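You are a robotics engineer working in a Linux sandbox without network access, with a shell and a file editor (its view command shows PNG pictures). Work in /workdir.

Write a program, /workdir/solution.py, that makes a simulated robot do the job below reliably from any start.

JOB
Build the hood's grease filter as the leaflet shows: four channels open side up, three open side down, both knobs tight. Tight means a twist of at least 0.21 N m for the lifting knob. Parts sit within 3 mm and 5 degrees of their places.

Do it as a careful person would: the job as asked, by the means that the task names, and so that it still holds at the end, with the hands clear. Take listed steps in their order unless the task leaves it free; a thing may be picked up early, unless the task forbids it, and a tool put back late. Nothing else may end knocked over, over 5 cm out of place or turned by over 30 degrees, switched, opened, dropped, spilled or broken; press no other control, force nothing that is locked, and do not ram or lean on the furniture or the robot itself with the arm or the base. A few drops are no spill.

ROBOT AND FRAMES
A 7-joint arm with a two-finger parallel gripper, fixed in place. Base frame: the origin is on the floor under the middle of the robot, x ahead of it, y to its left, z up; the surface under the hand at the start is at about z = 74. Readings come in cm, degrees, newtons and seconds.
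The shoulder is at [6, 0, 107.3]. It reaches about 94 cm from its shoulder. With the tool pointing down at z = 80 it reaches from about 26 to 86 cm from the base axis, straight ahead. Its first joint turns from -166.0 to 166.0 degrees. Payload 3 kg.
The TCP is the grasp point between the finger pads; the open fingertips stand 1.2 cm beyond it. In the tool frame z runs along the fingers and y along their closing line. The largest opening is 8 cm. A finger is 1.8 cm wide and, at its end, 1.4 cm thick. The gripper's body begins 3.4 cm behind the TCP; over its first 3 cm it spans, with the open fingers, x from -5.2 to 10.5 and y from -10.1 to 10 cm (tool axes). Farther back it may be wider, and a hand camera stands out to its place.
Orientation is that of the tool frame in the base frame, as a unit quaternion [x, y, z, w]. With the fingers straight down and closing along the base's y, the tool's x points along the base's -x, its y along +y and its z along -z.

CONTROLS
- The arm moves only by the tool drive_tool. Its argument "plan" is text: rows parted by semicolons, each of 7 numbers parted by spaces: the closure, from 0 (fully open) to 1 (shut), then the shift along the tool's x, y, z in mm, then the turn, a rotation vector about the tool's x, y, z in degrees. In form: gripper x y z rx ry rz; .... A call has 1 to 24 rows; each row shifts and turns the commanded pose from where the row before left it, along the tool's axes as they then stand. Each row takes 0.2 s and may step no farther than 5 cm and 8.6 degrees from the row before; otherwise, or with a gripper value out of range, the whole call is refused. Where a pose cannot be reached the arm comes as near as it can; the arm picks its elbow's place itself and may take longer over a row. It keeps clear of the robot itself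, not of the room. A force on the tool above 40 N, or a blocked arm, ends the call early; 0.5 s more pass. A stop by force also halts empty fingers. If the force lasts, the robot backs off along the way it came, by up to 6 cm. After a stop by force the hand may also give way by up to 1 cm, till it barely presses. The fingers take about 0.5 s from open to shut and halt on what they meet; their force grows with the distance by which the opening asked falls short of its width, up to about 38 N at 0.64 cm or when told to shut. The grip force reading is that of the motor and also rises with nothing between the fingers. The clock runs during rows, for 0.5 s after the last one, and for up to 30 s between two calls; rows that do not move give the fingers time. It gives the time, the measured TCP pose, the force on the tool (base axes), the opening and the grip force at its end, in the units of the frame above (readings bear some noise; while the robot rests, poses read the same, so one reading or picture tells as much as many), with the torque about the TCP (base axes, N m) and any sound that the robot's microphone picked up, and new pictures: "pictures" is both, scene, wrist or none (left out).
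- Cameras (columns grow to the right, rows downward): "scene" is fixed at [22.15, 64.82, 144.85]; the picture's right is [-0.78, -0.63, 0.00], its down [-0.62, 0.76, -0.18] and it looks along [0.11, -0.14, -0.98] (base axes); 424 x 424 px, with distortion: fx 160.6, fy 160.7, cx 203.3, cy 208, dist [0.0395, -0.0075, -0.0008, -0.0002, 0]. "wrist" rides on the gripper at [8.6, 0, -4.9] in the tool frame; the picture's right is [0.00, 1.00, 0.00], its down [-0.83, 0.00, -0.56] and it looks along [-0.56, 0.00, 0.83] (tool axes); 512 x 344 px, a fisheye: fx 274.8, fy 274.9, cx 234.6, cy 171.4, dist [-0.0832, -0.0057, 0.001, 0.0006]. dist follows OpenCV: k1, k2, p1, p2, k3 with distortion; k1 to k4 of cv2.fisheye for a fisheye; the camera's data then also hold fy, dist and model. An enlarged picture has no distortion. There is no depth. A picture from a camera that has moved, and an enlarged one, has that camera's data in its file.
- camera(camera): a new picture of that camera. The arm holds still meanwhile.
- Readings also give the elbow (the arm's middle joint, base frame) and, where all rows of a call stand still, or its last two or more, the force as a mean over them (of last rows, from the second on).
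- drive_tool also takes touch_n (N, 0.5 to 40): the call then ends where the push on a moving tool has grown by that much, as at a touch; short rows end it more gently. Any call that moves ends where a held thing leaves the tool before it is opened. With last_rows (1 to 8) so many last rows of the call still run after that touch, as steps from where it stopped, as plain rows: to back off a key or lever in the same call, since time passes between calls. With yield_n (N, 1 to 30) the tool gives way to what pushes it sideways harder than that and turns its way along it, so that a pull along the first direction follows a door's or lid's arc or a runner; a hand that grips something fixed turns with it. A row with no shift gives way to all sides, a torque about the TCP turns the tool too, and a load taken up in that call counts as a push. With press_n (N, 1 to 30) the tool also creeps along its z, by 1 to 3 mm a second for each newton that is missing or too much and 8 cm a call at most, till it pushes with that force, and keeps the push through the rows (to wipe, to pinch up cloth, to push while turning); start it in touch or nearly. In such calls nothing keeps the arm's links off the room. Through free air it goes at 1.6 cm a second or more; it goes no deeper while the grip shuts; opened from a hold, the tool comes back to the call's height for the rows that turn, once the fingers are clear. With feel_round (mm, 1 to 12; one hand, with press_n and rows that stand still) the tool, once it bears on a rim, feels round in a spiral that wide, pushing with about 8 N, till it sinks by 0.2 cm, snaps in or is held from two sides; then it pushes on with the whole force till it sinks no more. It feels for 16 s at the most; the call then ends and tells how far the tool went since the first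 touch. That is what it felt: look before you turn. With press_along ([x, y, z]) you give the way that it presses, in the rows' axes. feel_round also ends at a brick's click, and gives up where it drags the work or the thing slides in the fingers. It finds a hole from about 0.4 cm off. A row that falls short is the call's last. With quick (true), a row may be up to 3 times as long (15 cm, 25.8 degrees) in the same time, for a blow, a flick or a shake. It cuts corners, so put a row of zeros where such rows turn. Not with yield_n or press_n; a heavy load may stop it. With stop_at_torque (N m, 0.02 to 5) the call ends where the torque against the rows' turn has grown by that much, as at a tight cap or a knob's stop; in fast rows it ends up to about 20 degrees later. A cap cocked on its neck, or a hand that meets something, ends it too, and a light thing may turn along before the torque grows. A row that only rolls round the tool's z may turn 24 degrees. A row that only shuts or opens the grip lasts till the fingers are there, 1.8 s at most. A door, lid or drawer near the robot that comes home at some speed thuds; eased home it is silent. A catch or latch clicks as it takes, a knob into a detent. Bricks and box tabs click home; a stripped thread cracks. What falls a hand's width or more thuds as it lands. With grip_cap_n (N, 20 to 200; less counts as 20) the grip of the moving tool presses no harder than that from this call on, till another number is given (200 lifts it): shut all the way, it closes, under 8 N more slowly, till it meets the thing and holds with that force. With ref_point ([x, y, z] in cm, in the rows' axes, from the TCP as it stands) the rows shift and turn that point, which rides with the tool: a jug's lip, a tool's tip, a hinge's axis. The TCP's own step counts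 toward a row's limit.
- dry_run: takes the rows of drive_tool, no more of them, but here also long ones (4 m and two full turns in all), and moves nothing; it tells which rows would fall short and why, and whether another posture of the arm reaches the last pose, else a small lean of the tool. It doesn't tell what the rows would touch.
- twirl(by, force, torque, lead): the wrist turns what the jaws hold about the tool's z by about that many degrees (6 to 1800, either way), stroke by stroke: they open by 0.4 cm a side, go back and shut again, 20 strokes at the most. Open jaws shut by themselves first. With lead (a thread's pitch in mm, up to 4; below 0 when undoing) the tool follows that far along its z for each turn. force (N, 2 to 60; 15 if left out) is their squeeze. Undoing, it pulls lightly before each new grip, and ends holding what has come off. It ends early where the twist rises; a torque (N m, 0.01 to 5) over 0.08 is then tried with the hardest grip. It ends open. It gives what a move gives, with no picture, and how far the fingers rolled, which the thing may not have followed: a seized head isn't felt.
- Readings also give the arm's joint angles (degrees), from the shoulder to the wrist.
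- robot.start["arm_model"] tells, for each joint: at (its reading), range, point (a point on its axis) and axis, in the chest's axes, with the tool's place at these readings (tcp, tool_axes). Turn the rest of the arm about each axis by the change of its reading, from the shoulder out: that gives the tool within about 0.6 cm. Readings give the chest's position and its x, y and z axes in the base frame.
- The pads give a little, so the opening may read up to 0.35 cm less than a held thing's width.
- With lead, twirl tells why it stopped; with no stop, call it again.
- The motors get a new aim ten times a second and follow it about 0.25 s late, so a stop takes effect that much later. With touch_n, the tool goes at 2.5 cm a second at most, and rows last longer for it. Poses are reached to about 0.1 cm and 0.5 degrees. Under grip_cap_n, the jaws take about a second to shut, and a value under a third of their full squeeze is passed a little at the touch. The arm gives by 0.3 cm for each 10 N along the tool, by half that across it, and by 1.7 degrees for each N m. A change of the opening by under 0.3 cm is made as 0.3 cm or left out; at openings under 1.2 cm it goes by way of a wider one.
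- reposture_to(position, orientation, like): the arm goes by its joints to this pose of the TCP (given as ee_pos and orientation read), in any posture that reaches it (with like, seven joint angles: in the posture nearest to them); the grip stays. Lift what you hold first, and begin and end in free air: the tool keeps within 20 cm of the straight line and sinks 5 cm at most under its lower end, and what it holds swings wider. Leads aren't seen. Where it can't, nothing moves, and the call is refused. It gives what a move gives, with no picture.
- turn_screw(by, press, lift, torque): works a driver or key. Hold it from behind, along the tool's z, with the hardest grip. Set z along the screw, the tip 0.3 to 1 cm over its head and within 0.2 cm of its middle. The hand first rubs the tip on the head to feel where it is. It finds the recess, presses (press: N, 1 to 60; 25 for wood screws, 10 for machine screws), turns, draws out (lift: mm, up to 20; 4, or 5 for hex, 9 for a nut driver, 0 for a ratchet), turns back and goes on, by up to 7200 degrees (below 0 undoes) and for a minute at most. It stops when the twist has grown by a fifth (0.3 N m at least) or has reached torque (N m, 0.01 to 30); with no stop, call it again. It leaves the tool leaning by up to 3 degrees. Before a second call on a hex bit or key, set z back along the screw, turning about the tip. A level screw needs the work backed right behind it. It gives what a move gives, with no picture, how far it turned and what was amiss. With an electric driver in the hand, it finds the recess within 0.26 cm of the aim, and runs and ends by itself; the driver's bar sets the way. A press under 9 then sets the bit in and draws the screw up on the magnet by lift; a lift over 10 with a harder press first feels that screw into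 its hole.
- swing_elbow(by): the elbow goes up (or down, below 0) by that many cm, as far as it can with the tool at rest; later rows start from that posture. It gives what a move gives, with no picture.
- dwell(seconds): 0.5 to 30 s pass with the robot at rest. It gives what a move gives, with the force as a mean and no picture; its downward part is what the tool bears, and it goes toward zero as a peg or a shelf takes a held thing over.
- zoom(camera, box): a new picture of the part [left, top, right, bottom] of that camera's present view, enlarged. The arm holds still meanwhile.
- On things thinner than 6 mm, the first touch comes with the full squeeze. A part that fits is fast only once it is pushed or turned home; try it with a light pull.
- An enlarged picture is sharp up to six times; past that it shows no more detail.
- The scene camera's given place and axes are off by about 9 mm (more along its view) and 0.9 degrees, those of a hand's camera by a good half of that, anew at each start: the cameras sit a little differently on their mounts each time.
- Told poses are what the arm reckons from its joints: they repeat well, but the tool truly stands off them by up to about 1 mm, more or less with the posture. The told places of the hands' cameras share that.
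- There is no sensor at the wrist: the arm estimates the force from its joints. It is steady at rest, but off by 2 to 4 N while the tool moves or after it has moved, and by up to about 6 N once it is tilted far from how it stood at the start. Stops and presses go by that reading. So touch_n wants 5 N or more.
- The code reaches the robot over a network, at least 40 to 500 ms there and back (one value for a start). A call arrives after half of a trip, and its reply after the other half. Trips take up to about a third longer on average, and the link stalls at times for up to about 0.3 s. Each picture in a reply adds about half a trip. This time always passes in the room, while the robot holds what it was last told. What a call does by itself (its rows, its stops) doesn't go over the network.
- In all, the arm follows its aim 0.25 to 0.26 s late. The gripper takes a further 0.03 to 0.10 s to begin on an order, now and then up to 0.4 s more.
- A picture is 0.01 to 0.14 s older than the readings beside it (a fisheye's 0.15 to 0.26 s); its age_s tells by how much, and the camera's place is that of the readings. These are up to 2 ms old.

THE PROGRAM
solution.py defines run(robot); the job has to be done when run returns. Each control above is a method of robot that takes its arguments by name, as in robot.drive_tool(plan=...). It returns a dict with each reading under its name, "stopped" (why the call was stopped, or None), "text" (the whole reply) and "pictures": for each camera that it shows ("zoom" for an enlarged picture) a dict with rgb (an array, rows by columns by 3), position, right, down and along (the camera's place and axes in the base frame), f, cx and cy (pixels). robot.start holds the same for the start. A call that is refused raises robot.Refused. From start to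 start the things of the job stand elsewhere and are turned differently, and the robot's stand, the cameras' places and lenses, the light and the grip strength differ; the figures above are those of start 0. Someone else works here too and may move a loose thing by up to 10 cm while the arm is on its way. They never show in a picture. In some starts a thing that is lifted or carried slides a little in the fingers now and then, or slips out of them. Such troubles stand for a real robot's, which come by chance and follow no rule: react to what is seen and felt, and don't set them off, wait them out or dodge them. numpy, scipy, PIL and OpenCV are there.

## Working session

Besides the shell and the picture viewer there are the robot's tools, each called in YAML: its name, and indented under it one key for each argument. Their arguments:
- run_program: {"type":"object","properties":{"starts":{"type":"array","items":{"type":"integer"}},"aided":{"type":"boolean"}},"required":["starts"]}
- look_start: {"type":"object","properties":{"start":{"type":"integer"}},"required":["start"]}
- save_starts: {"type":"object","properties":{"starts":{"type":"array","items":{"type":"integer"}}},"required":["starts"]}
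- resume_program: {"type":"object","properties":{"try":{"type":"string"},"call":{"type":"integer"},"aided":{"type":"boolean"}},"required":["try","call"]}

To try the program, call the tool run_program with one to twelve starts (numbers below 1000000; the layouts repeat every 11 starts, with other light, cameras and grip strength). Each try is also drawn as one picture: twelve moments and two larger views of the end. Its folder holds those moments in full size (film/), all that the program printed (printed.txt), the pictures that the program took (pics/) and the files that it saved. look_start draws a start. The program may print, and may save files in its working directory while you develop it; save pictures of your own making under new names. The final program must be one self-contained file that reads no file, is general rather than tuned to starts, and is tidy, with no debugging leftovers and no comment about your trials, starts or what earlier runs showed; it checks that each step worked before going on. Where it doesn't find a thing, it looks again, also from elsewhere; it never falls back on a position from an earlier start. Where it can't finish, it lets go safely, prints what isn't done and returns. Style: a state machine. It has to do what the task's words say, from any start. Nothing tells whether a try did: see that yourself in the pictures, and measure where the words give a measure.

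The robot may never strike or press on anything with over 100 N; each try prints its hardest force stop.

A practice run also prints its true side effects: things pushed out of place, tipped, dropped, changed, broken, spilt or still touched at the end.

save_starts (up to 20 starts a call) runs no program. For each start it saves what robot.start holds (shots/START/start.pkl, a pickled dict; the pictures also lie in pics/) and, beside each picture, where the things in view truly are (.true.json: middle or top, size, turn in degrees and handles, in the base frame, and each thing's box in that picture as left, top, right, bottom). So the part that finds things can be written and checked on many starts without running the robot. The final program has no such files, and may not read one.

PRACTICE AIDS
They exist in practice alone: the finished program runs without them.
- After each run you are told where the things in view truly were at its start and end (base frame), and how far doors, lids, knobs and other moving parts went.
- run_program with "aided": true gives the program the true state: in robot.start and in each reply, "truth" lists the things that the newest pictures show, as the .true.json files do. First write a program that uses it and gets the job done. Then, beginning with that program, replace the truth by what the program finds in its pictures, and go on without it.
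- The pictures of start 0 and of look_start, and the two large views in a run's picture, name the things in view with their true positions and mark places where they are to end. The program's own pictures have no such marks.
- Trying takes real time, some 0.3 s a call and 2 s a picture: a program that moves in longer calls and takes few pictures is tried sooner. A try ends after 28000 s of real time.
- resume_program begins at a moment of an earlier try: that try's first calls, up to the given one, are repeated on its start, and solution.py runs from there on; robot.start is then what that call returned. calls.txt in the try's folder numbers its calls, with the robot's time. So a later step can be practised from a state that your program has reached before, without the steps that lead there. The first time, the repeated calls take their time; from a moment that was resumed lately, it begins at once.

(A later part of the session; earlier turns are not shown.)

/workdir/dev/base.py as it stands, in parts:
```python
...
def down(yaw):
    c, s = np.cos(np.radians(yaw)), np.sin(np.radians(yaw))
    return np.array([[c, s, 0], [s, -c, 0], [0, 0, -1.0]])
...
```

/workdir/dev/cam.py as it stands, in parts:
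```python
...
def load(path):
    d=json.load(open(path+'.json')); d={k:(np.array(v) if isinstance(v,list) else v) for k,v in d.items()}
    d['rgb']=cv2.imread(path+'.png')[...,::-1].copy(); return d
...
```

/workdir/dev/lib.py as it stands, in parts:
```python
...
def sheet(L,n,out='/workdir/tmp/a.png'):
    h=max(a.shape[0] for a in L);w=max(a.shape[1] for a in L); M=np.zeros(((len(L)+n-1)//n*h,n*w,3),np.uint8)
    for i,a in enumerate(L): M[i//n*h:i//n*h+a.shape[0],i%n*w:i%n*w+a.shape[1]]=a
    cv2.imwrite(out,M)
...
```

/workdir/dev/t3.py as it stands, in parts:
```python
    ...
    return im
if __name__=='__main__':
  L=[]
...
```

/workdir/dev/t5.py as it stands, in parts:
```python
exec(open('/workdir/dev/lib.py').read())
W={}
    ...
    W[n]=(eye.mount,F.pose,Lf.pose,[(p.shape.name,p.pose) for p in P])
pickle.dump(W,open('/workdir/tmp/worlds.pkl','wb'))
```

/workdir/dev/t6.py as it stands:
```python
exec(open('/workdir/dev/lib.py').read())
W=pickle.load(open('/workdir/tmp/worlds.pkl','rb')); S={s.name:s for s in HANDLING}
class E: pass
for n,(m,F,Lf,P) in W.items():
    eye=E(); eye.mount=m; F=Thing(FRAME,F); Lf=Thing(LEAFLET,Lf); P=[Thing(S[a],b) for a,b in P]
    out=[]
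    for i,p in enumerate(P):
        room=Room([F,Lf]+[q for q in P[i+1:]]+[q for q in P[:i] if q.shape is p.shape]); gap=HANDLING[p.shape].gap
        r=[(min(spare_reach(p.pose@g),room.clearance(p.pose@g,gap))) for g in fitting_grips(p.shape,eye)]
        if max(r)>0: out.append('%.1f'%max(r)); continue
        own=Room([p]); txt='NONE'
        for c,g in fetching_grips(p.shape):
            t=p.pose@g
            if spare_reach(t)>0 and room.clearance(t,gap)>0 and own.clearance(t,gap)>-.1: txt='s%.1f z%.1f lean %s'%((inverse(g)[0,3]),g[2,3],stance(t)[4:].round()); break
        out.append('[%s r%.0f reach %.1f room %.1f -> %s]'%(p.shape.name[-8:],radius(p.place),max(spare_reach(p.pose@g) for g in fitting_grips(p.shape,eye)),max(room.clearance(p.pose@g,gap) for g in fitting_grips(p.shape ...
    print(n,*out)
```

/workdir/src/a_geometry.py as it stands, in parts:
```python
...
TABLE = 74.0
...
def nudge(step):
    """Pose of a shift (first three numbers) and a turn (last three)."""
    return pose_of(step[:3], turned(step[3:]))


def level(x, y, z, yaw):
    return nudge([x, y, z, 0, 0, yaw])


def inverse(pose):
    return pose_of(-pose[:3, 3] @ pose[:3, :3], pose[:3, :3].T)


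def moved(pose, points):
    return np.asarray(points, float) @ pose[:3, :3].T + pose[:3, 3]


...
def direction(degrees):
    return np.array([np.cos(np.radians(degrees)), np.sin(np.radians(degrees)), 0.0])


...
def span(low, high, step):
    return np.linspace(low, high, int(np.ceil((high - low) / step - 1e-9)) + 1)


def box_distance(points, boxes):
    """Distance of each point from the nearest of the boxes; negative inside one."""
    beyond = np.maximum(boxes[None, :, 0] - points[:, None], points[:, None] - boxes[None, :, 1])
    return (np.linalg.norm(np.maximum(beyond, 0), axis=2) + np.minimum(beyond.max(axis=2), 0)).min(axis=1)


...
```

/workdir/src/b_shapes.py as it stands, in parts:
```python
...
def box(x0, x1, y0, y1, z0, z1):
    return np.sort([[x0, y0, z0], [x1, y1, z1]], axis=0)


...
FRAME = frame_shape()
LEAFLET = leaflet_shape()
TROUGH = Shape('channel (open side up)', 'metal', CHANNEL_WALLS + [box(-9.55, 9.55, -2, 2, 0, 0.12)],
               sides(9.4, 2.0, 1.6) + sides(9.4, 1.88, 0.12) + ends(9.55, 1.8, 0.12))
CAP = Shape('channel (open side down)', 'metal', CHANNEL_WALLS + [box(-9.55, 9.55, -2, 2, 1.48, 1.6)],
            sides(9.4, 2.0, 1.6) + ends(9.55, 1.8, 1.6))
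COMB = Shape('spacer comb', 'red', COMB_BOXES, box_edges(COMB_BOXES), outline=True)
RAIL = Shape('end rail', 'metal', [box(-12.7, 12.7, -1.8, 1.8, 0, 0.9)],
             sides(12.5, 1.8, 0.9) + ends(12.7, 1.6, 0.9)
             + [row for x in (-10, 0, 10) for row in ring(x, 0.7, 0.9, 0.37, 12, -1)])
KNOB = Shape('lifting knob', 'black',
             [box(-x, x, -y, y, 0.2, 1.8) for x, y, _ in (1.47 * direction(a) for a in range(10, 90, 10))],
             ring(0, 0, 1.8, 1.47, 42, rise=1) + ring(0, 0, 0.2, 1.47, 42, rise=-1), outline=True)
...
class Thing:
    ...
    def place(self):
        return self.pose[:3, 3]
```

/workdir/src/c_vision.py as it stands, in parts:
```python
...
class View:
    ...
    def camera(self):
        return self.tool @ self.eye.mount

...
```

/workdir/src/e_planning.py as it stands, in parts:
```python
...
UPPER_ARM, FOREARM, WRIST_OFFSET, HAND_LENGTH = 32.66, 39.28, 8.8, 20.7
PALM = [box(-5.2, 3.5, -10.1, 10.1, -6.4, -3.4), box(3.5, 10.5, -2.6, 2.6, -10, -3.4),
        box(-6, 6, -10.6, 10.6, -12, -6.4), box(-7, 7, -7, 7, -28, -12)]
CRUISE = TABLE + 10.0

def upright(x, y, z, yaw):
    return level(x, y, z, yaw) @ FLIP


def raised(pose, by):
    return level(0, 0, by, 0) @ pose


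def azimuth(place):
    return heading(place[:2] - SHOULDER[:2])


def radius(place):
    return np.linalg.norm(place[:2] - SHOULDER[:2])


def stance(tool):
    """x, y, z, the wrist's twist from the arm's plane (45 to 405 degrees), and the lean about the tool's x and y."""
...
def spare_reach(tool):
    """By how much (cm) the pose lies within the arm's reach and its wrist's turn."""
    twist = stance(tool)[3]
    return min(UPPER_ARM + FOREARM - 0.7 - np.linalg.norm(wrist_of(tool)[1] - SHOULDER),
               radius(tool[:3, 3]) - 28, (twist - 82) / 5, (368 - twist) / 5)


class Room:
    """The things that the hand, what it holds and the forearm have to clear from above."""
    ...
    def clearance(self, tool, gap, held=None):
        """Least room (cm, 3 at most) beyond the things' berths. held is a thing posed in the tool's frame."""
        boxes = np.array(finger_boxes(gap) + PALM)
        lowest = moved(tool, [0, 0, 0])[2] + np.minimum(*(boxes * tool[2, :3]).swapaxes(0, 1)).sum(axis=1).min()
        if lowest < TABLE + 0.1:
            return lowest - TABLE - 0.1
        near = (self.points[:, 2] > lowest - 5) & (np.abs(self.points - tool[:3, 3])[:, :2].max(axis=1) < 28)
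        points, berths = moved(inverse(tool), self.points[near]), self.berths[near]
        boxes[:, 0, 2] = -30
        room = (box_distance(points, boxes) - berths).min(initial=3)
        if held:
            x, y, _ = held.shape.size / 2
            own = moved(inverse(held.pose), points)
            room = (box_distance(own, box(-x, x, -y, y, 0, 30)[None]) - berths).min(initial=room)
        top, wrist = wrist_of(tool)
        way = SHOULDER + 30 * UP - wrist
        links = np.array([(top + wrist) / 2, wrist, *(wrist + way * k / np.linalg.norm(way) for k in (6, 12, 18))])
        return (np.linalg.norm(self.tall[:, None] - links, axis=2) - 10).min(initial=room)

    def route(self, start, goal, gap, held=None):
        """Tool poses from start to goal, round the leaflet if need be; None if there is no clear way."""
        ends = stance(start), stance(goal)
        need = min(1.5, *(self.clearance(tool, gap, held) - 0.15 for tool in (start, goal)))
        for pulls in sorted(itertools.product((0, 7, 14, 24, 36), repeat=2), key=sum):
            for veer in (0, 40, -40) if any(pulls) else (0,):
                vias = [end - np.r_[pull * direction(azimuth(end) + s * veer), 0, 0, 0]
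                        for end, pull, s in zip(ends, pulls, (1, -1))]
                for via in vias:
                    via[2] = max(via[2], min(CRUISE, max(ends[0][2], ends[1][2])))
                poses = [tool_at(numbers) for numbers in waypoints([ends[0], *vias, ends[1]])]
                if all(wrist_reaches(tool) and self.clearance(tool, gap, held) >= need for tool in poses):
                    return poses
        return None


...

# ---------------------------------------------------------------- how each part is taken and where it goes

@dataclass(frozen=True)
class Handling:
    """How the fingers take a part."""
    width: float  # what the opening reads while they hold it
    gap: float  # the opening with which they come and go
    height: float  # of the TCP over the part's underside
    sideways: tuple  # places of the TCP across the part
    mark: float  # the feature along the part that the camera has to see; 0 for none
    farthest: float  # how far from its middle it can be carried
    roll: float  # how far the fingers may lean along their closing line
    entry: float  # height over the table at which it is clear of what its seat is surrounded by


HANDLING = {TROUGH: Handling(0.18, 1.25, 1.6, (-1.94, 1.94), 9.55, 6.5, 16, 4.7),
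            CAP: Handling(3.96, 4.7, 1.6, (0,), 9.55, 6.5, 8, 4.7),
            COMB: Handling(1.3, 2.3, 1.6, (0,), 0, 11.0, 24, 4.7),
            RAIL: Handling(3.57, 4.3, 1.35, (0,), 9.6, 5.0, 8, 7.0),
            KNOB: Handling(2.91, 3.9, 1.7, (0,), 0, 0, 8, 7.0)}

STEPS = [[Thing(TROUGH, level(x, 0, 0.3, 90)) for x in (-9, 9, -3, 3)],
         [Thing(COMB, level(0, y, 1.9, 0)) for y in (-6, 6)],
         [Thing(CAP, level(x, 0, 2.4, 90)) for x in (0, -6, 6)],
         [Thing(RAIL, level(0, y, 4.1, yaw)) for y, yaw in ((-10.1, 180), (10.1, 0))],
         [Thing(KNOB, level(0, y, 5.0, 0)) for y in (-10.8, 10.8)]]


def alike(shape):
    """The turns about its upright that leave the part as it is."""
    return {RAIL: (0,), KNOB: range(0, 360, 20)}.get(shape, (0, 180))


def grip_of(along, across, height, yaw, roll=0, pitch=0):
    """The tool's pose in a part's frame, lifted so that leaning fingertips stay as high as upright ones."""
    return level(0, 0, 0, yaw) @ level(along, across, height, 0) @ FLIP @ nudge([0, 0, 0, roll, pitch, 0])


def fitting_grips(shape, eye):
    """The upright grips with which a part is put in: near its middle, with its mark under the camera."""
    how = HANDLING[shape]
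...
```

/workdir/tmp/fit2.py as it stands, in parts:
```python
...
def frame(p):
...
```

View /workdir/tmp/a.png

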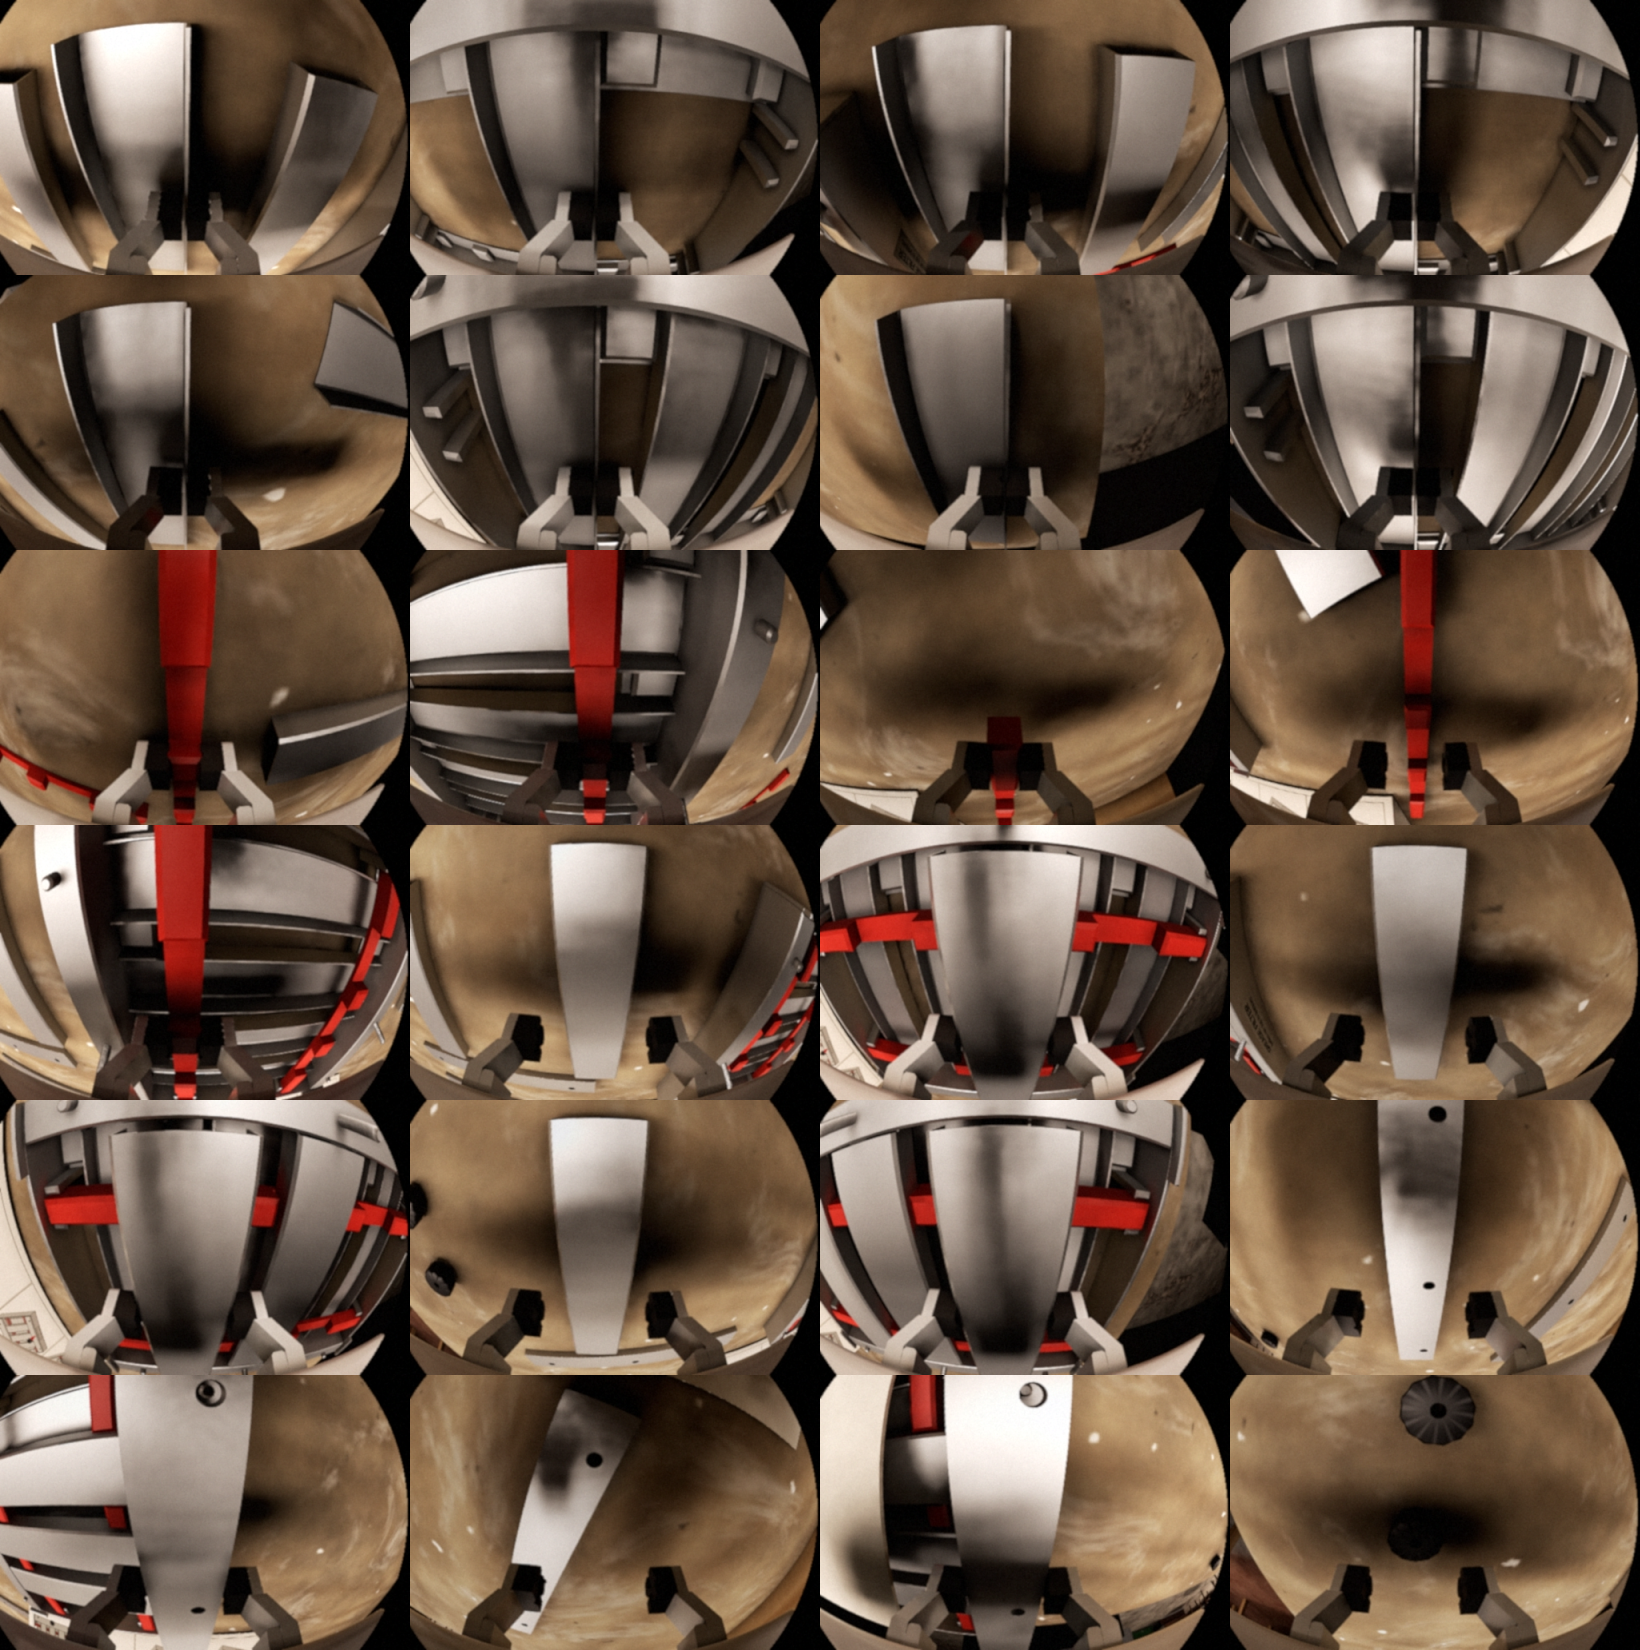

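```bash
cd /workdir && python3 - <<'E'
import re
p='src/e_planning.py'; s=open(p).read()
a=s.index('PALM = ['); b=s.index('CRUISE =')
s=s[:a]+'''PALM = [box(-2.1, 2.1, -9.8, 9.8, -6, -3.4), box(-2.1, 2.1, -10.4, 10.4, -6, -4.0), box(-5.5, 0, -1.8, 1.8, -6, -4.4),
        box(-3.5, 3.5, -10.6, 10.6, -12, -5.1), box(3.5, 10.9, -2.6, 2.6, -10, -4.8), box(-7, 7, -7, 7, -28, -7)]
'''+s[b:]
open(p,'w').write(s)
E
time python3 dev/t6.py
```

```text
11 2.2 0.7 2.5 1.3 3.0 [cer comb r87 reach -6.5 room 3.0 -> s-3.0 z2.4 lean [24.  0.]] [de down) r44 reach 14.2 room 0.5 -> s1.1 z1.6 lean [-0.  8.]] 3.0 3.0 1.6 [end rail r70 reach 8.9 room -0.1 -> s-0.5 z1.7 lean [-0. 16.]] 3.0 3.0
12 0.0 2.0 1.5 3.0 0.3 0.4 3.0 [de down) r51 reach 20.8 room 0.1 -> s1.3 z1.6 lean [0. 0.]] 1.8 1.6 1.5 3.0 [ing knob r86 reach -6.6 room 3.0 -> NONE]
13 3.0 [side up) r55 reach 12.5 room -0.1 -> s1.1 z1.6 lean [-0.  8.]] 3.0 [side up) r85 reach -3.1 room 3.0 -> s-3.6 z1.6 lean [-0. -8.]] [cer comb r83 reach -1.8 room 0.4 -> s-3.0 z2.4 lean [24. -0.]] 2.6 3.0 [de down) r38 reach 8.2 room -0.3 -> s1.5 z1.6 lean [-0. -8.]] 3.0 3.0 3.0 3.0 3.0
14 1.0 0.6 3.0 3.0 1.8 [cer comb r89 reach -6.5 room -2.9 -> s11.0 z1.6 lean [0. 0.]] [de down) r46 reach 16.6 room -0.7 -> NONE] 3.0 2.7 3.0 [end rail r69 reach 9.3 room -1.3 -> NONE] 3.0 3.0
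15 1.1 0.6 3.0 3.0 1.7 [cer comb r77 reach 3.0 room 1.0 -> s3.0 z1.6 lean [0. 0.]] 0.6 3.0 3.0 3.0 0.3 3.0 3.0
16 3.0 0.4 1.1 3.0 [cer comb r69 reach 12.1 room 1.0 -> s3.0 z1.6 lean [0. 0.]] [cer comb r83 reach -1.9 room -2.5 -> s11.0 z1.6 lean [0. 0.]] 0.0 1.7 1.7 3.0 0.2 3.0 3.0
17 0.6 1.5 3.0 3.0 0.3 [cer comb r70 reach 10.2 room -1.0 -> s3.0 z1.8 lean [8. 0.]] [de down) r36 reach 6.5 room 0.2 -> s1.3 z1.6 lean [0. 0.]] 3.0 1.2 3.0 2.9 3.0 3.0
18 0.5 0.0 3.0 3.0 3.0 [cer comb r85 reach -4.9 room 3.0 -> s2.7 z2.2 lean [16.  8.]] 0.9 3.0 1.9 3.0 3.0 3.0 3.0
19 1.8 [side up) r47 reach 13.1 room -0.1 -> s1.1 z1.6 lean [-0.  8.]] 3.0 3.0 2.6 2.3 0.6 3.0 3.0 3.0 3.0 3.0 3.0
20 0.7 0.6 3.0 0.7 1.1 [cer comb r86 reach -5.0 room 0.6 -> s10.7 z1.6 lean [-0.  8.]] 3.0 0.6 3.0 3.0 3.0 3.0 3.0
21 3.0 3.0 [side up) r63 reach 18.4 room 0.4 -> s1.1 z1.6 lean [-0.  8.]] 3.0 3.0 [cer comb r87 reach -4.7 room 3.0 -> s11.0 z1.6 lean [0. 0.]] 0.2 0.6 3.0 3.0 2.5 3.0 3.0
real	0m3.104s
user	0m3.028s
sys	0m0.240s
```

```bash
cd /workdir && cat > dev/t7.py <<'E'
exec(open('/workdir/dev/lib.py').read())
def plot(things,title='',extra=(),sc=4.4):
    im=np.full((500,640,3),255,np.uint8)
    F=[t for t in things if t.shape is FRAME][0]; R=level(0,0,0,90-azimuth(F.place))@level(-6,0,0,0)
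    px=lambda p:(moved(R,p)[...,:2]*[sc,-sc]+[320,470]).astype(np.int32)
    for r in (30,50,70,80): cv2.circle(im,(320,470),int(r*sc),(220,220,220))
    col={FRAME:(90,90,90),LEAFLET:(0,200,200),TROUGH:(255,0,0),CAP:(0,150,0),COMB:(0,0,255),RAIL:(200,0,200),KNOB:(0,0,0)}
    for t in things:
        for lo,hi in t.shape.boxes: cv2.polylines(im,[px(moved(t.pose,[[lo[0],lo[1],0],[hi[0],lo[1],0],[hi[0],hi[1],0],[lo[0],hi[1],0]]))],True,col[t.shape])
    for p in extra: cv2.circle(im,tuple(int(v) for v in px(p[:3,3])),2,(0,128,255),-1)
    cv2.putText(im,title,(5,20),0,.7,(0,0,0)); return im
W=pickle.load(open('/workdir/tmp/worlds.pkl','rb')); S={s.name:s for s in HANDLING}
def world(n):
    m,F,Lf,P=W[n]; return m,Thing(FRAME,F),Thing(LEAFLET,Lf),[Thing(S[a],b) for a,b in P]
if __name__=='__main__' and len(sys.argv)>1 and sys.argv[1]=='plot':
    L=[]
    for n in W:
        m,F,Lf,P=world(n); L.append(plot([F,Lf]+P,'%d az%.0f r%.0f'%(n,azimuth(F.place),radius(F.place))))
    sheet(L,3)
E
python3 dev/t7.py plot
```

```text
(no output)
```

View /workdir/tmp/a.png

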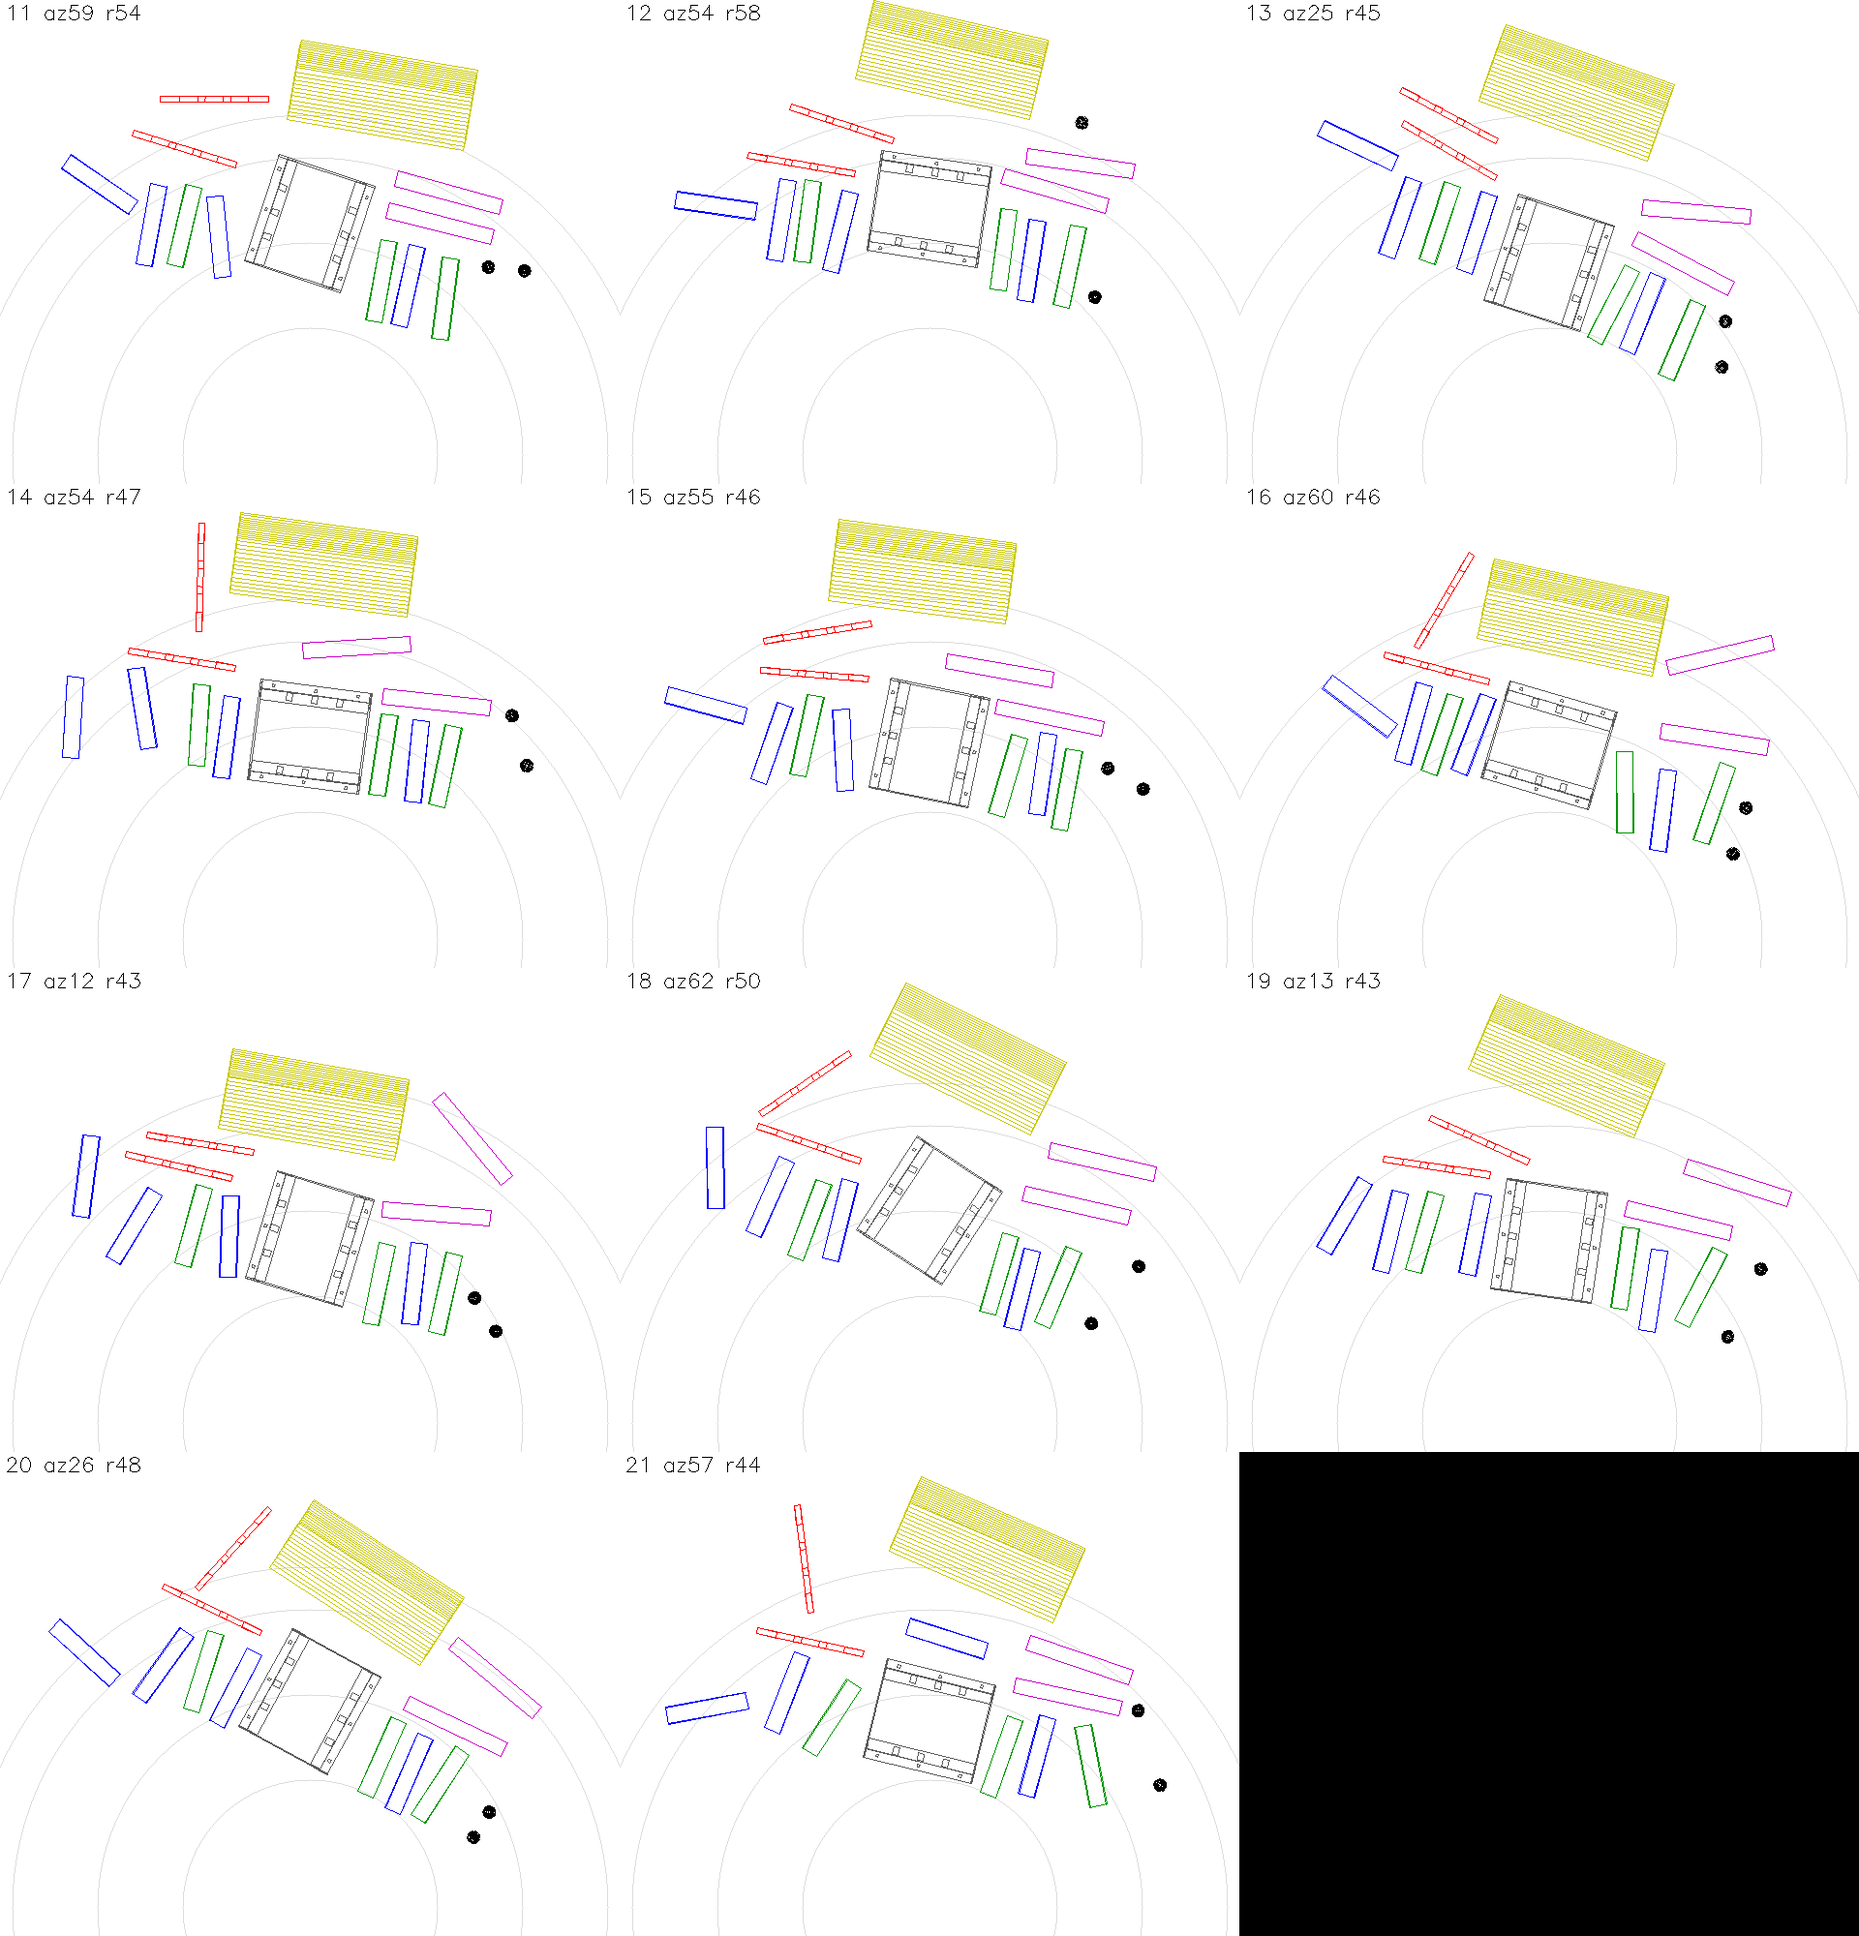

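```bash
cd /workdir && df -h . | tail -1 && cat runs/007_start9/printed.txt | cut -c1-900 | tail -22
```

```text
/dev/vda        252G  1.7G   80G   3% /
finger_gap: 2.91
grasp_force: 39.6
joint angles: [-27.4, 13.3, -8.7, 142.4, 4.6, 24.5, -40.2]
elbow: [18.9, -8.1, 136.19]
out of reach, approached as far as the arm can: row 1
chest position: [-0.01, 0.0, 107.31]
chest axes: [[1.0, 0.0001, 0.0002], [-0.0001, 1.0, 0.0002], [-0.0002, -0.0002, 1.0]]
8 go [50.09 31.41 84.  ] err [-0.01  0.01 -0.05] [ 0.23 -0.01  0.18] [ 23.1  21.5  11.7 129.1  -8.3  30.   44.9] [-0.8, 1.2, 0.6] [-0.21, -0.18, 0.09] 2.91 40.2  
   TRUTH [('filter f', [49.5, 20.8, 77.2], 176.0, 0, [74.0, 80.5]), ('lifting ', [50.1, 31.5, 83.3], 175.0, 0, [82.4, 84.2])]
9 go [50.09 31.41 82.6 ] err [-0.06  0.04 -0.01] [ 0.23 -0.01  0.18] [ 23.6  23.3  11.1 128.9  -9.   28.4  45.5] [-0.3, 0.1, 1.7] [-0.12, -0.11, 0.21] 2.91 39.0  
fine 9 0.1
20 go [50.09 31.41 80.3 ] err [0.02 0.02 0.85] [-0.11  0.   -0.16] [ 24.2  25.4  10.4 128.3  -9.8  27.1  46.3] [-0.2, 0.8, 2.6] [-0.28, 0.0, 0.16] 2.91 40.2 stopped in row 7: the force on the tool changed by as much as was asked; the commanded pos 
   TRUTH [('filter f', [49.4, 20.8, 77.2], 176.0, 0, [74.0, 80.5]), ('lifting ', [50.1, 31.5, 80.5], 174.0, 0, [79.6, 81.4])]
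time_s: 346.6 | ee_pos: [50.08, 31.4, 81.19] | orientation: [0.036, 0.999, -0.002, 0.0] | wrist_force: [-0.6, 0.5, 0.2] | mean force: [-0.55, 0.72, 0.26] | moment: [-0.09, -0.09, 0.06] | finger_gap: 4.53 | grasp_force: 0.2 | joint angles: [42.3, 25.0, -6.3, 128.4, 5.6, 27.0, 35.7] | elbow: [22.0, 13.29, 132.52] | chest position: [0.0, 0.01, 107.31] | chest axes: [[1.0, 0.0, 0.0], [0.0, 1.0, 0.0], [0.0, 0.0, 1.0]] | fingers rolled: 180.0 | strokes: 3
   TRUTH [('filter f', [49.4, 20.7, 77.2], 176.0, 0, [74.0, 80.5]), ('lifting ', [50.1, 31.5, 80.4], -6.0, 0, [79.5, 81.3])]
time_s: 375.7 | ee_pos: [50.03, 31.39, 81.25] | orientation: [0.04, 0.999, 0.0, 0.0] | wrist_force: [-0.7, 0.6, 0.5] | mean force: [-0.79, 0.72, 0.57] | moment: [-0.12, -0.24, 0.22] | finger_gap: 4.53 | grasp_force: 0.1 | joint angles: [43.4, 24.9, -7.3, 128.7, 6.8, 26.8, 35.3] | elbow: [21.8, 13.5, 132.51] | chest position: [0.0, 0.01, 107.31] | chest axes: [[1.0, 0.0, 0.0], [0.0, 1.0, 0.0], [0.0, 0.0, 1.0]] | fingers rolled: 360.0 | strokes: 4
   TRUTH [('filter f', [49.4, 20.7, 77.2], 176.0, 0, [74.0, 80.5]), ('lifting ', [50.1, 31.5, 80.3], -7.0, 0, [79.4, 81.2])]
time_s: 426.5 | ee_pos: [50.07, 31.32, 81.35] | orientation: [0.049, 0.999, 0.003, 0.002] | wrist_force: [-1.1, 1.2, -0.1] | mean force: [-0.91, 1.35, 0.15] | moment: [-0.19, -0.06, 0.03] | finger_gap: 4.53 | grasp_force: 0.0 | joint angles: [44.0, 24.7, -7.9, 128.9, 7.6, 26.5, 35.6] | elbow: [21.59, 13.49, 132.6] | chest position: [0.0, 0.01, 107.31] | chest axes: [[1.0, 0.0, 0.0], [0.0, 1.0, 0.0], [0.0, 0.0, 1.0]] | fingers rolled: 720.0 | strokes: 6
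   TRUTH [('filter f', [49.4, 20.7, 77.2], 176.0, 0, [74.0, 80.5]), ('lifting ', [50.1, 31.5, 80.1], -8.0, 0, [79.2, 81.0])]
time_s: 496.8 | ee_pos: [50.06, 31.25, 81.5] | orientation: [-0.242, 0.97, 0.002, -0.001] | wrist_force: [-1.7, 1.1, 0.4] | mean force: [-1.53, 0.98, 0.44] | moment: [-0.13, -0.14, 0.07] | finger_gap: 4.53 | grasp_force: 0.1 | joint angles: [39.6, 24.3, -3.9, 128.8, 4.1, 27.0, 4.4] | elbow: [22.2, 12.6, 132.69] | chest position: [0.0, 0.01, 107.31] | chest axes: [[1.0, 0.0, 0.0], [0.0, 1.0, 0.0], [0.0, 0.0, 1.0]] | fingers rolled: 900.0 | strokes: 8 | stopped: the twist at the wrist rose to the torque asked for
   TRUTH [('filter f', [49.4, 20.6, 77.2], 176.0, 0, [74.0, 80.5]), ('lifting ', [50.1, 31.4, 79.9], 166.0, 0, [79.0, 80.8])]
21 go [50.06 31.25 87.5 ] err [ 0.   -0.01  0.03] [0. 0. 0.] [ 39.9  16.4  -4.4 129.4   2.7  34.3   5.4] [-0.4, 0.1, 0.0] [0.04, 0.01, 0.03] 4.83 0.0  
```

```bash
cd /workdir && python3 - <<'E'
p='src/e_planning.py'; s=open(p).read()
a=s.index('# ---------------------------------------------------------------- how each part')
s=s[:a]+'''# ---------------------------------------------------------------- how each part is taken and where it goes

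@dataclass(frozen=True)
class Handling:
    """How the fingers deal with a part."""
    width: float  # what the opening reads while they hold it
    gap: float  # the opening with which they come and go
    height: float  # of the TCP over the part's underside
    across: tuple  # places of the TCP across the part
    mark: float  # the feature along the part that the camera has to see; 0 for none
    entry: float  # height over the table from which it is let into its seat
    spots: tuple  # places (along, height) on which a fingertip can press to draw it over the table


HANDLING = {TROUGH: Handling(0.18, 1.25, 1.6, (-1.94, 1.94), 9.55, 4.7, ((0, 0.12), (-6, 0.12), (6, 0.12))),
            CAP: Handling(3.96, 4.8, 1.6, (0,), 9.55, 4.7, ((0, 1.6), (-6, 1.6), (6, 1.6))),
            COMB: Handling(1.3, 2.3, 1.6, (0,), 0, 4.7, ((0, 0.5), (-6, 0.5), (6, 0.5), (-11, 1.62), (11, 1.62))),
            RAIL: Handling(3.57, 4.4, 1.35, (0,), 9.6, 7.0, ((0, 0.9), (-5, 0.9), (5, 0.9))),
            KNOB: Handling(2.91, 3.9, 1.7, (0,), 0, 7.0, ((0, 1.8),))}

STEPS = [[Thing(TROUGH, level(x, 0, 0.3, 90)) for x in (-9, 9, -3, 3)],
         [Thing(COMB, level(0, y, 1.9, 0)) for y in (-6, 6)],
         [Thing(CAP, level(x, 0, 2.4, 90)) for x in (0, -6, 6)],
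         [Thing(RAIL, level(0, y, 4.1, yaw)) for y, yaw in ((-10.1, 180), (10.1, 0))],
         [Thing(KNOB, level(0, y, 5.0, 0)) for y in (-10.8, 10.8)]]


def alike(shape):
    """The turns about its upright that leave the part as it is."""
    return {RAIL: (0,), KNOB: range(0, 360, 30)}.get(shape, (0, 180))


def grips(shape, eye):
    """The tool's poses in a part's frame, best first: near its middle, with its mark under the camera."""
    how = HANDLING[shape]
    places = how.mark - eye.mount[0, 3] + np.array([1.0, 0.4, 1.6]) if how.mark else [3.0 * (shape is COMB)]
    return [level(0, 0, 0, yaw) @ upright(along, across, how.height, 0) for along in places for across in how.across
            for yaw in (alike(KNOB) if shape is KNOB else (0, 180))]


def presses(part):
    """Poses of the shut fingers on the part, the plainest first; they lean outward for more reach."""
    corners = np.array(list(itertools.product((-0.9, 0.9), (-1.45, 1.45), [1.2])))
    own = Room([part])
    for lean, (along, height), twist in itertools.product((0, 8, 16, 24, 32), HANDLING[part.shape].spots,
                                                          sorted(range(90, 361, 15), key=lambda t: abs(t - 200))):
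        spot = moved(part.pose, [along, 0, height])
        tool = nudge([0, 0, 0, *lean * direction(azimuth(spot) - 90)]) @ upright(0, 0, 0, twist + azimuth(spot))
        tips = moved(tool, corners)
        tool[:3, 3] = spot - tips[tips[:, 2] < tips[:, 2].min() + 0.1].mean(axis=0)
        if spare_reach(tool) > 0.5 and own.clearance(raised(tool, 0.3), 0) > 0:
            yield tool


@dataclass
class Plan:
    """A part, the grip on it, and the seat that it goes to, turned as given; no seat if it is only put down."""
    part: Thing
    grip: np.ndarray
    seat: Thing = None
    turn: float = 0


class Bench:
    """What is known of the things on the table, and the plans that follow from it."""

    def __init__(self, eye):
        self.eye, self.frame, self.leaflet, self.outline = eye, None, None, None
        self.loose, self.filled = [], []

    def built(self):
        """The frame and the parts that sit in it."""
        return [self.frame] + [Thing(seat.shape, self.frame.pose @ seat.pose) for seat in self.filled]

    def things(self, but=None):
        return [thing for thing in (*self.built(), self.leaflet, *self.loose) if thing is not but]

    def open_seats(self):
        """The empty seats of the leaflet's first unfinished step."""
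        return next((seats for step in STEPS if (seats := [seat for seat in step if seat not in self.filled])), [])

    def widen(self):
        """Notes that the table reaches at least as far as the things that stand on it."""
        points = [moved(thing.pose, thing.shape.cloud)[:, :2] for thing in self.things()]
        self.outline = cv2.convexHull(np.vstack(points + ([] if self.outline is None else [self.outline])
                                                ).astype(np.float32))[:, 0]

    def on_table(self, part):
        ends = moved(part.pose, np.outer([-0.3, 0.3], [part.shape.size[0], 0, 0]))
        return all(cv2.pointPolygonTest(self.outline, tuple(end[:2]), True) > 0 for end in ends)

    def seatings(self):
        """For each grip on the part that is due: (cost, grip, seat, turn) of its best way into a seat, if any."""
        seats, room, options = self.open_seats(), Room([self.frame, self.leaflet]), []
        for grip in grips(seats[0].shape, self.eye):
            ways = []
            for (rank, seat), turn in itertools.product(enumerate(seats), alike(seats[0].shape)):
                tool = self.frame.pose @ seat.pose @ level(0, 0, 0, turn) @ grip
                if (ease := room.ease(tool, HANDLING[seat.shape].gap)) > 0:
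                    ways.append((rank + abs(stance(tool)[3] - 220) / 200 - min(ease, 0.5), grip, seat, turn))
            options += [min(ways, key=lambda way: way[0])] if ways else []
        return options

    def plans(self, part, room, seatings, least=0.0):
        """(cost, plan) for each way of taking the part as it lies with at least that much room to spare."""
        for rank, (cost, grip, seat, turn) in enumerate(seatings):
            tool = part.pose @ grip
            if (ease := room.ease(tool, HANDLING[part.shape].gap)) > least:
                cost += rank / 50 + abs(stance(tool)[3] - 220) / 200 - 4 * min(ease, 0.6)
                yield cost, Plan(part, grip, seat, turn)

    def due_parts(self):
        return [part for part in self.loose if part.shape is self.open_seats()[0].shape]

    def best_plan(self):
        """The best way to seat one of the parts that are due, else to lift one so as to lay it down better."""
        parts = self.due_parts()
        for seatings in (self.seatings(), [(0, grip, None, 0) for grip in grips(parts[0].shape, self.eye)]):
            options = [option for part in parts for option in self.plans(part, Room(self.things(part)), seatings)]
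            if options:
                return min(options, key=lambda option: option[0])[1]
        return None

    def best_draw(self, part):
        """A pose in which to press on the part and a shift that brings it to where it can be taken, or None."""
        room = Room(self.things(part))
        seatings = self.seatings()
        tools = [tool for tool in presses(part) if room.clearance(tool, 0) > 0.2]
        for way in (room, Room([self.frame, self.leaflet])):
            for distance, degrees in itertools.product((3, 5, 8, 12, 16, 21), range(0, 360, 20)):
                shifts = [level(*d * direction(degrees), 0) for d in span(0, distance, 1.5)]
                after = Thing(part.shape, shifts[-1] @ part.pose)
                if not (self.on_table(after) and any(self.plans(after, way, seatings, 0.5))):
                    continue
                least = min(0.2, way.gap_to(part) - 0.05)
                if all(way.gap_to(Thing(part.shape, shift @ part.pose)) > least for shift in shifts):
                    for tool in tools:
                        if all(way.ease(shift @ tool, 0) > 0.1 for shift in shifts):
                            return tool, shifts[-1]
        return None

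    def parking(self, held, near):
        """The nearest free place on the table for the held part from which it can be taken well, or None."""
        room, seatings, gap = Room(self.things()), self.seatings(), HANDLING[held.shape].gap
        grid = itertools.product(*(span(low, high, 3) for low, high in zip(self.outline.min(0), self.outline.max(0))))
        for x, y in sorted(grid, key=lambda place: np.linalg.norm(place - near[:2])):
            for yaw in range(0, 360, 30):
                part = Thing(held.shape, level(x, y, TABLE, yaw))
                if not self.on_table(part) or np.abs(moved(inverse(self.frame.pose), part.place)[:2]).max() < 13:
                    continue
                if (room.gap_to(part) > 1.5 and room.ease(part.pose @ inverse(held.pose), gap) > 0.8
                        and any(self.plans(part, room, seatings, 0.8))):
                    return part
        return None
'''
s=s.replace('''        if held:
            x, y, _ = held.shape.size / 2
            own = moved(inverse(held.pose), points)
            room = (box_distance(own, box(-x, x, -y, y, 0, 30)[None]) - berths).min(initial=room)
''','''        if held:
            room = min(room, self.gap_to(Thing(held.shape, tool @ held.pose)))
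''')
s=s.replace('''    def route(self''','''    def gap_to(self, part):
        """Least room beside and under a part."""
        x, y, _ = part.shape.size / 2
        return (box_distance(moved(inverse(part.pose), self.points), box(-x, x, -y, y, 0, 30)[None]) - self.berths).min()

    def ease(self, tool, gap):
        """Least of the spare reach and the clearance."""
        reach = spare_reach(tool)
        return min(reach, self.clearance(tool, gap)) if reach > 0 else reach

    def route(self''')
open(p,'w').write(s)
E
cat > dev/t6.py <<'E'
exec(open('/workdir/dev/t7.py').read())
class E: pass
L=[]
for n in W:
    m,F,Lf,P=world(n); eye=E(); eye.mount=m; B=Bench(eye); B.frame,B.leaflet,B.loose=F,Lf,P; B.widen(); out=[]; ex=[]; drawn=list(P); t0=time.time()
    at=upright(*F.place[:2],CRUISE,azimuth(F.place)+180)
    def go(goal,held=None):
        global at
        goal=raised(goal,CRUISE-goal[2,3]); r=Room(B.things()).route(at,goal,HANDLING[B.open_seats()[0].shape].gap,held)
        if r is None: out.append('NOROUTE')
        else: ex.extend(r)
        at=goal
    while B.open_seats():
        pl=B.best_plan()
        if pl is None:
            for p in B.due_parts():
                d=B.best_draw(p)
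                if d: break
            else: out.append('STUCK'); break
            out.append('[draw %s %.0f lean %.0f tw %.0f s%.0f]'%(p.shape.name[-6:],np.linalg.norm(d[1][:3,3]),np.hypot(*stance(d[0])[4:]),stance(d[0])[3],moved(inverse(p.pose),d[0][:3,3])[0])); go(d[0])
            at=d[1]@at; q=Thing(p.shape,d[1]@p.pose); B.loose=[q if a is p else a for a in B.loose]; drawn.append(q); continue
        e=Room(B.things(pl.part)).ease(pl.part.pose@pl.grip,HANDLING[pl.part.shape].gap)
        go(pl.part.pose@pl.grip); B.loose.remove(pl.part); held=Thing(pl.part.shape,inverse(pl.grip))
        if pl.seat is None:
            q=B.parking(held,pl.part.place); out.append('[park]'); go(q.pose@pl.grip,held); B.loose.append(q); drawn.append(q); continue
        t=F.pose@pl.seat.pose@level(0,0,0,pl.turn)@pl.grip; go(t@level(5,0,0,0),held); go(t,held)
        out.append('%.1f'%e); B.filled.append(pl.seat)
    print(n,'%.1fs'%(time.time()-t0),*out); L.append(plot([F,Lf]+drawn,str(n),ex))
sheet(L,3)
E
python3 dev/t6.py
```

```text
11 6.3s 2.2 1.3 3.0 0.7 3.0 [draw r comb 8 lean 32 tw 180 s0] 1.2 3.0 3.0 [draw  down) 3 lean 0 tw 195 s0] 0.8 1.5 [draw d rail 3 lean 0 tw 195 s0] 0.6 2.5 3.0
12 5.3s 3.0 2.0 2.8 0.0 0.4 0.3 1.8 3.0 [draw  down) 5 lean 0 tw 195 s0] 0.6 1.5 1.3 3.0 [draw g knob 8 lean 32 tw 211 s1] 1.2
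13 5.4s 3.0 2.2 0.4 [draw de up) 8 lean 16 tw 149 s-5] 2.3 2.6 [draw r comb 5 lean 0 tw 165 s-11] 0.5 3.0 3.0 [draw  down) 3 lean 0 tw 195 s-0] 0.6 3.0 3.0 3.0 3.0
14 8.2s 1.0 3.0 0.6 3.0 1.8 [draw r comb 8 lean 0 tw 180 s-11] 1.2 3.0 2.5 [draw  down) 3 lean 0 tw 195 s0] 0.6 3.0 [draw d rail 8 lean 0 tw 195 s-0] 1.7 3.0 3.0
15 3.7s 3.0 1.1 0.6 3.0 1.7 [draw r comb 5 lean 0 tw 165 s0] 0.9 3.0 0.6 3.0 3.0 0.4 3.0 3.0
16 5.4s 1.8 3.0 3.0 0.4 [draw r comb 3 lean 0 tw 195 s0] 1.2 [draw r comb 5 lean 0 tw 195 s-11] 0.5 1.7 1.5 0.0 3.0 0.6 3.0 3.0
17 6.4s 1.5 3.0 3.0 0.6 0.3 [draw r comb 8 lean 0 tw 225 s6] 2.0 1.2 3.0 [draw  down) 3 lean 0 tw 195 s0] 0.6 2.9 3.0 3.0 3.0
18 2.9s 0.6 3.0 1.6 [park] 3.0 3.0 [draw r comb 8 lean 16 tw 196 s-10] 0.7 3.0 0.9 0.9 3.0 3.0 3.0 3.0
19 2.6s 1.8 3.0 1.1 [park] 0.7 2.3 2.6 3.0 0.6 3.0 3.0 3.0 3.0 3.0
20 3.0s 0.7 0.9 3.0 0.6 1.1 [draw r comb 8 lean 8 tw 196 s9] 1.0 3.0 0.6 2.7 3.0 3.0 3.0 3.0
21 4.3s 3.0 3.0 3.0 [draw de up) 3 lean 0 tw 210 s0] 0.6 3.0 [draw r comb 8 lean 0 tw 195 s-11] 1.4 3.0 0.6 0.2 2.5 3.0 3.0 3.0
```

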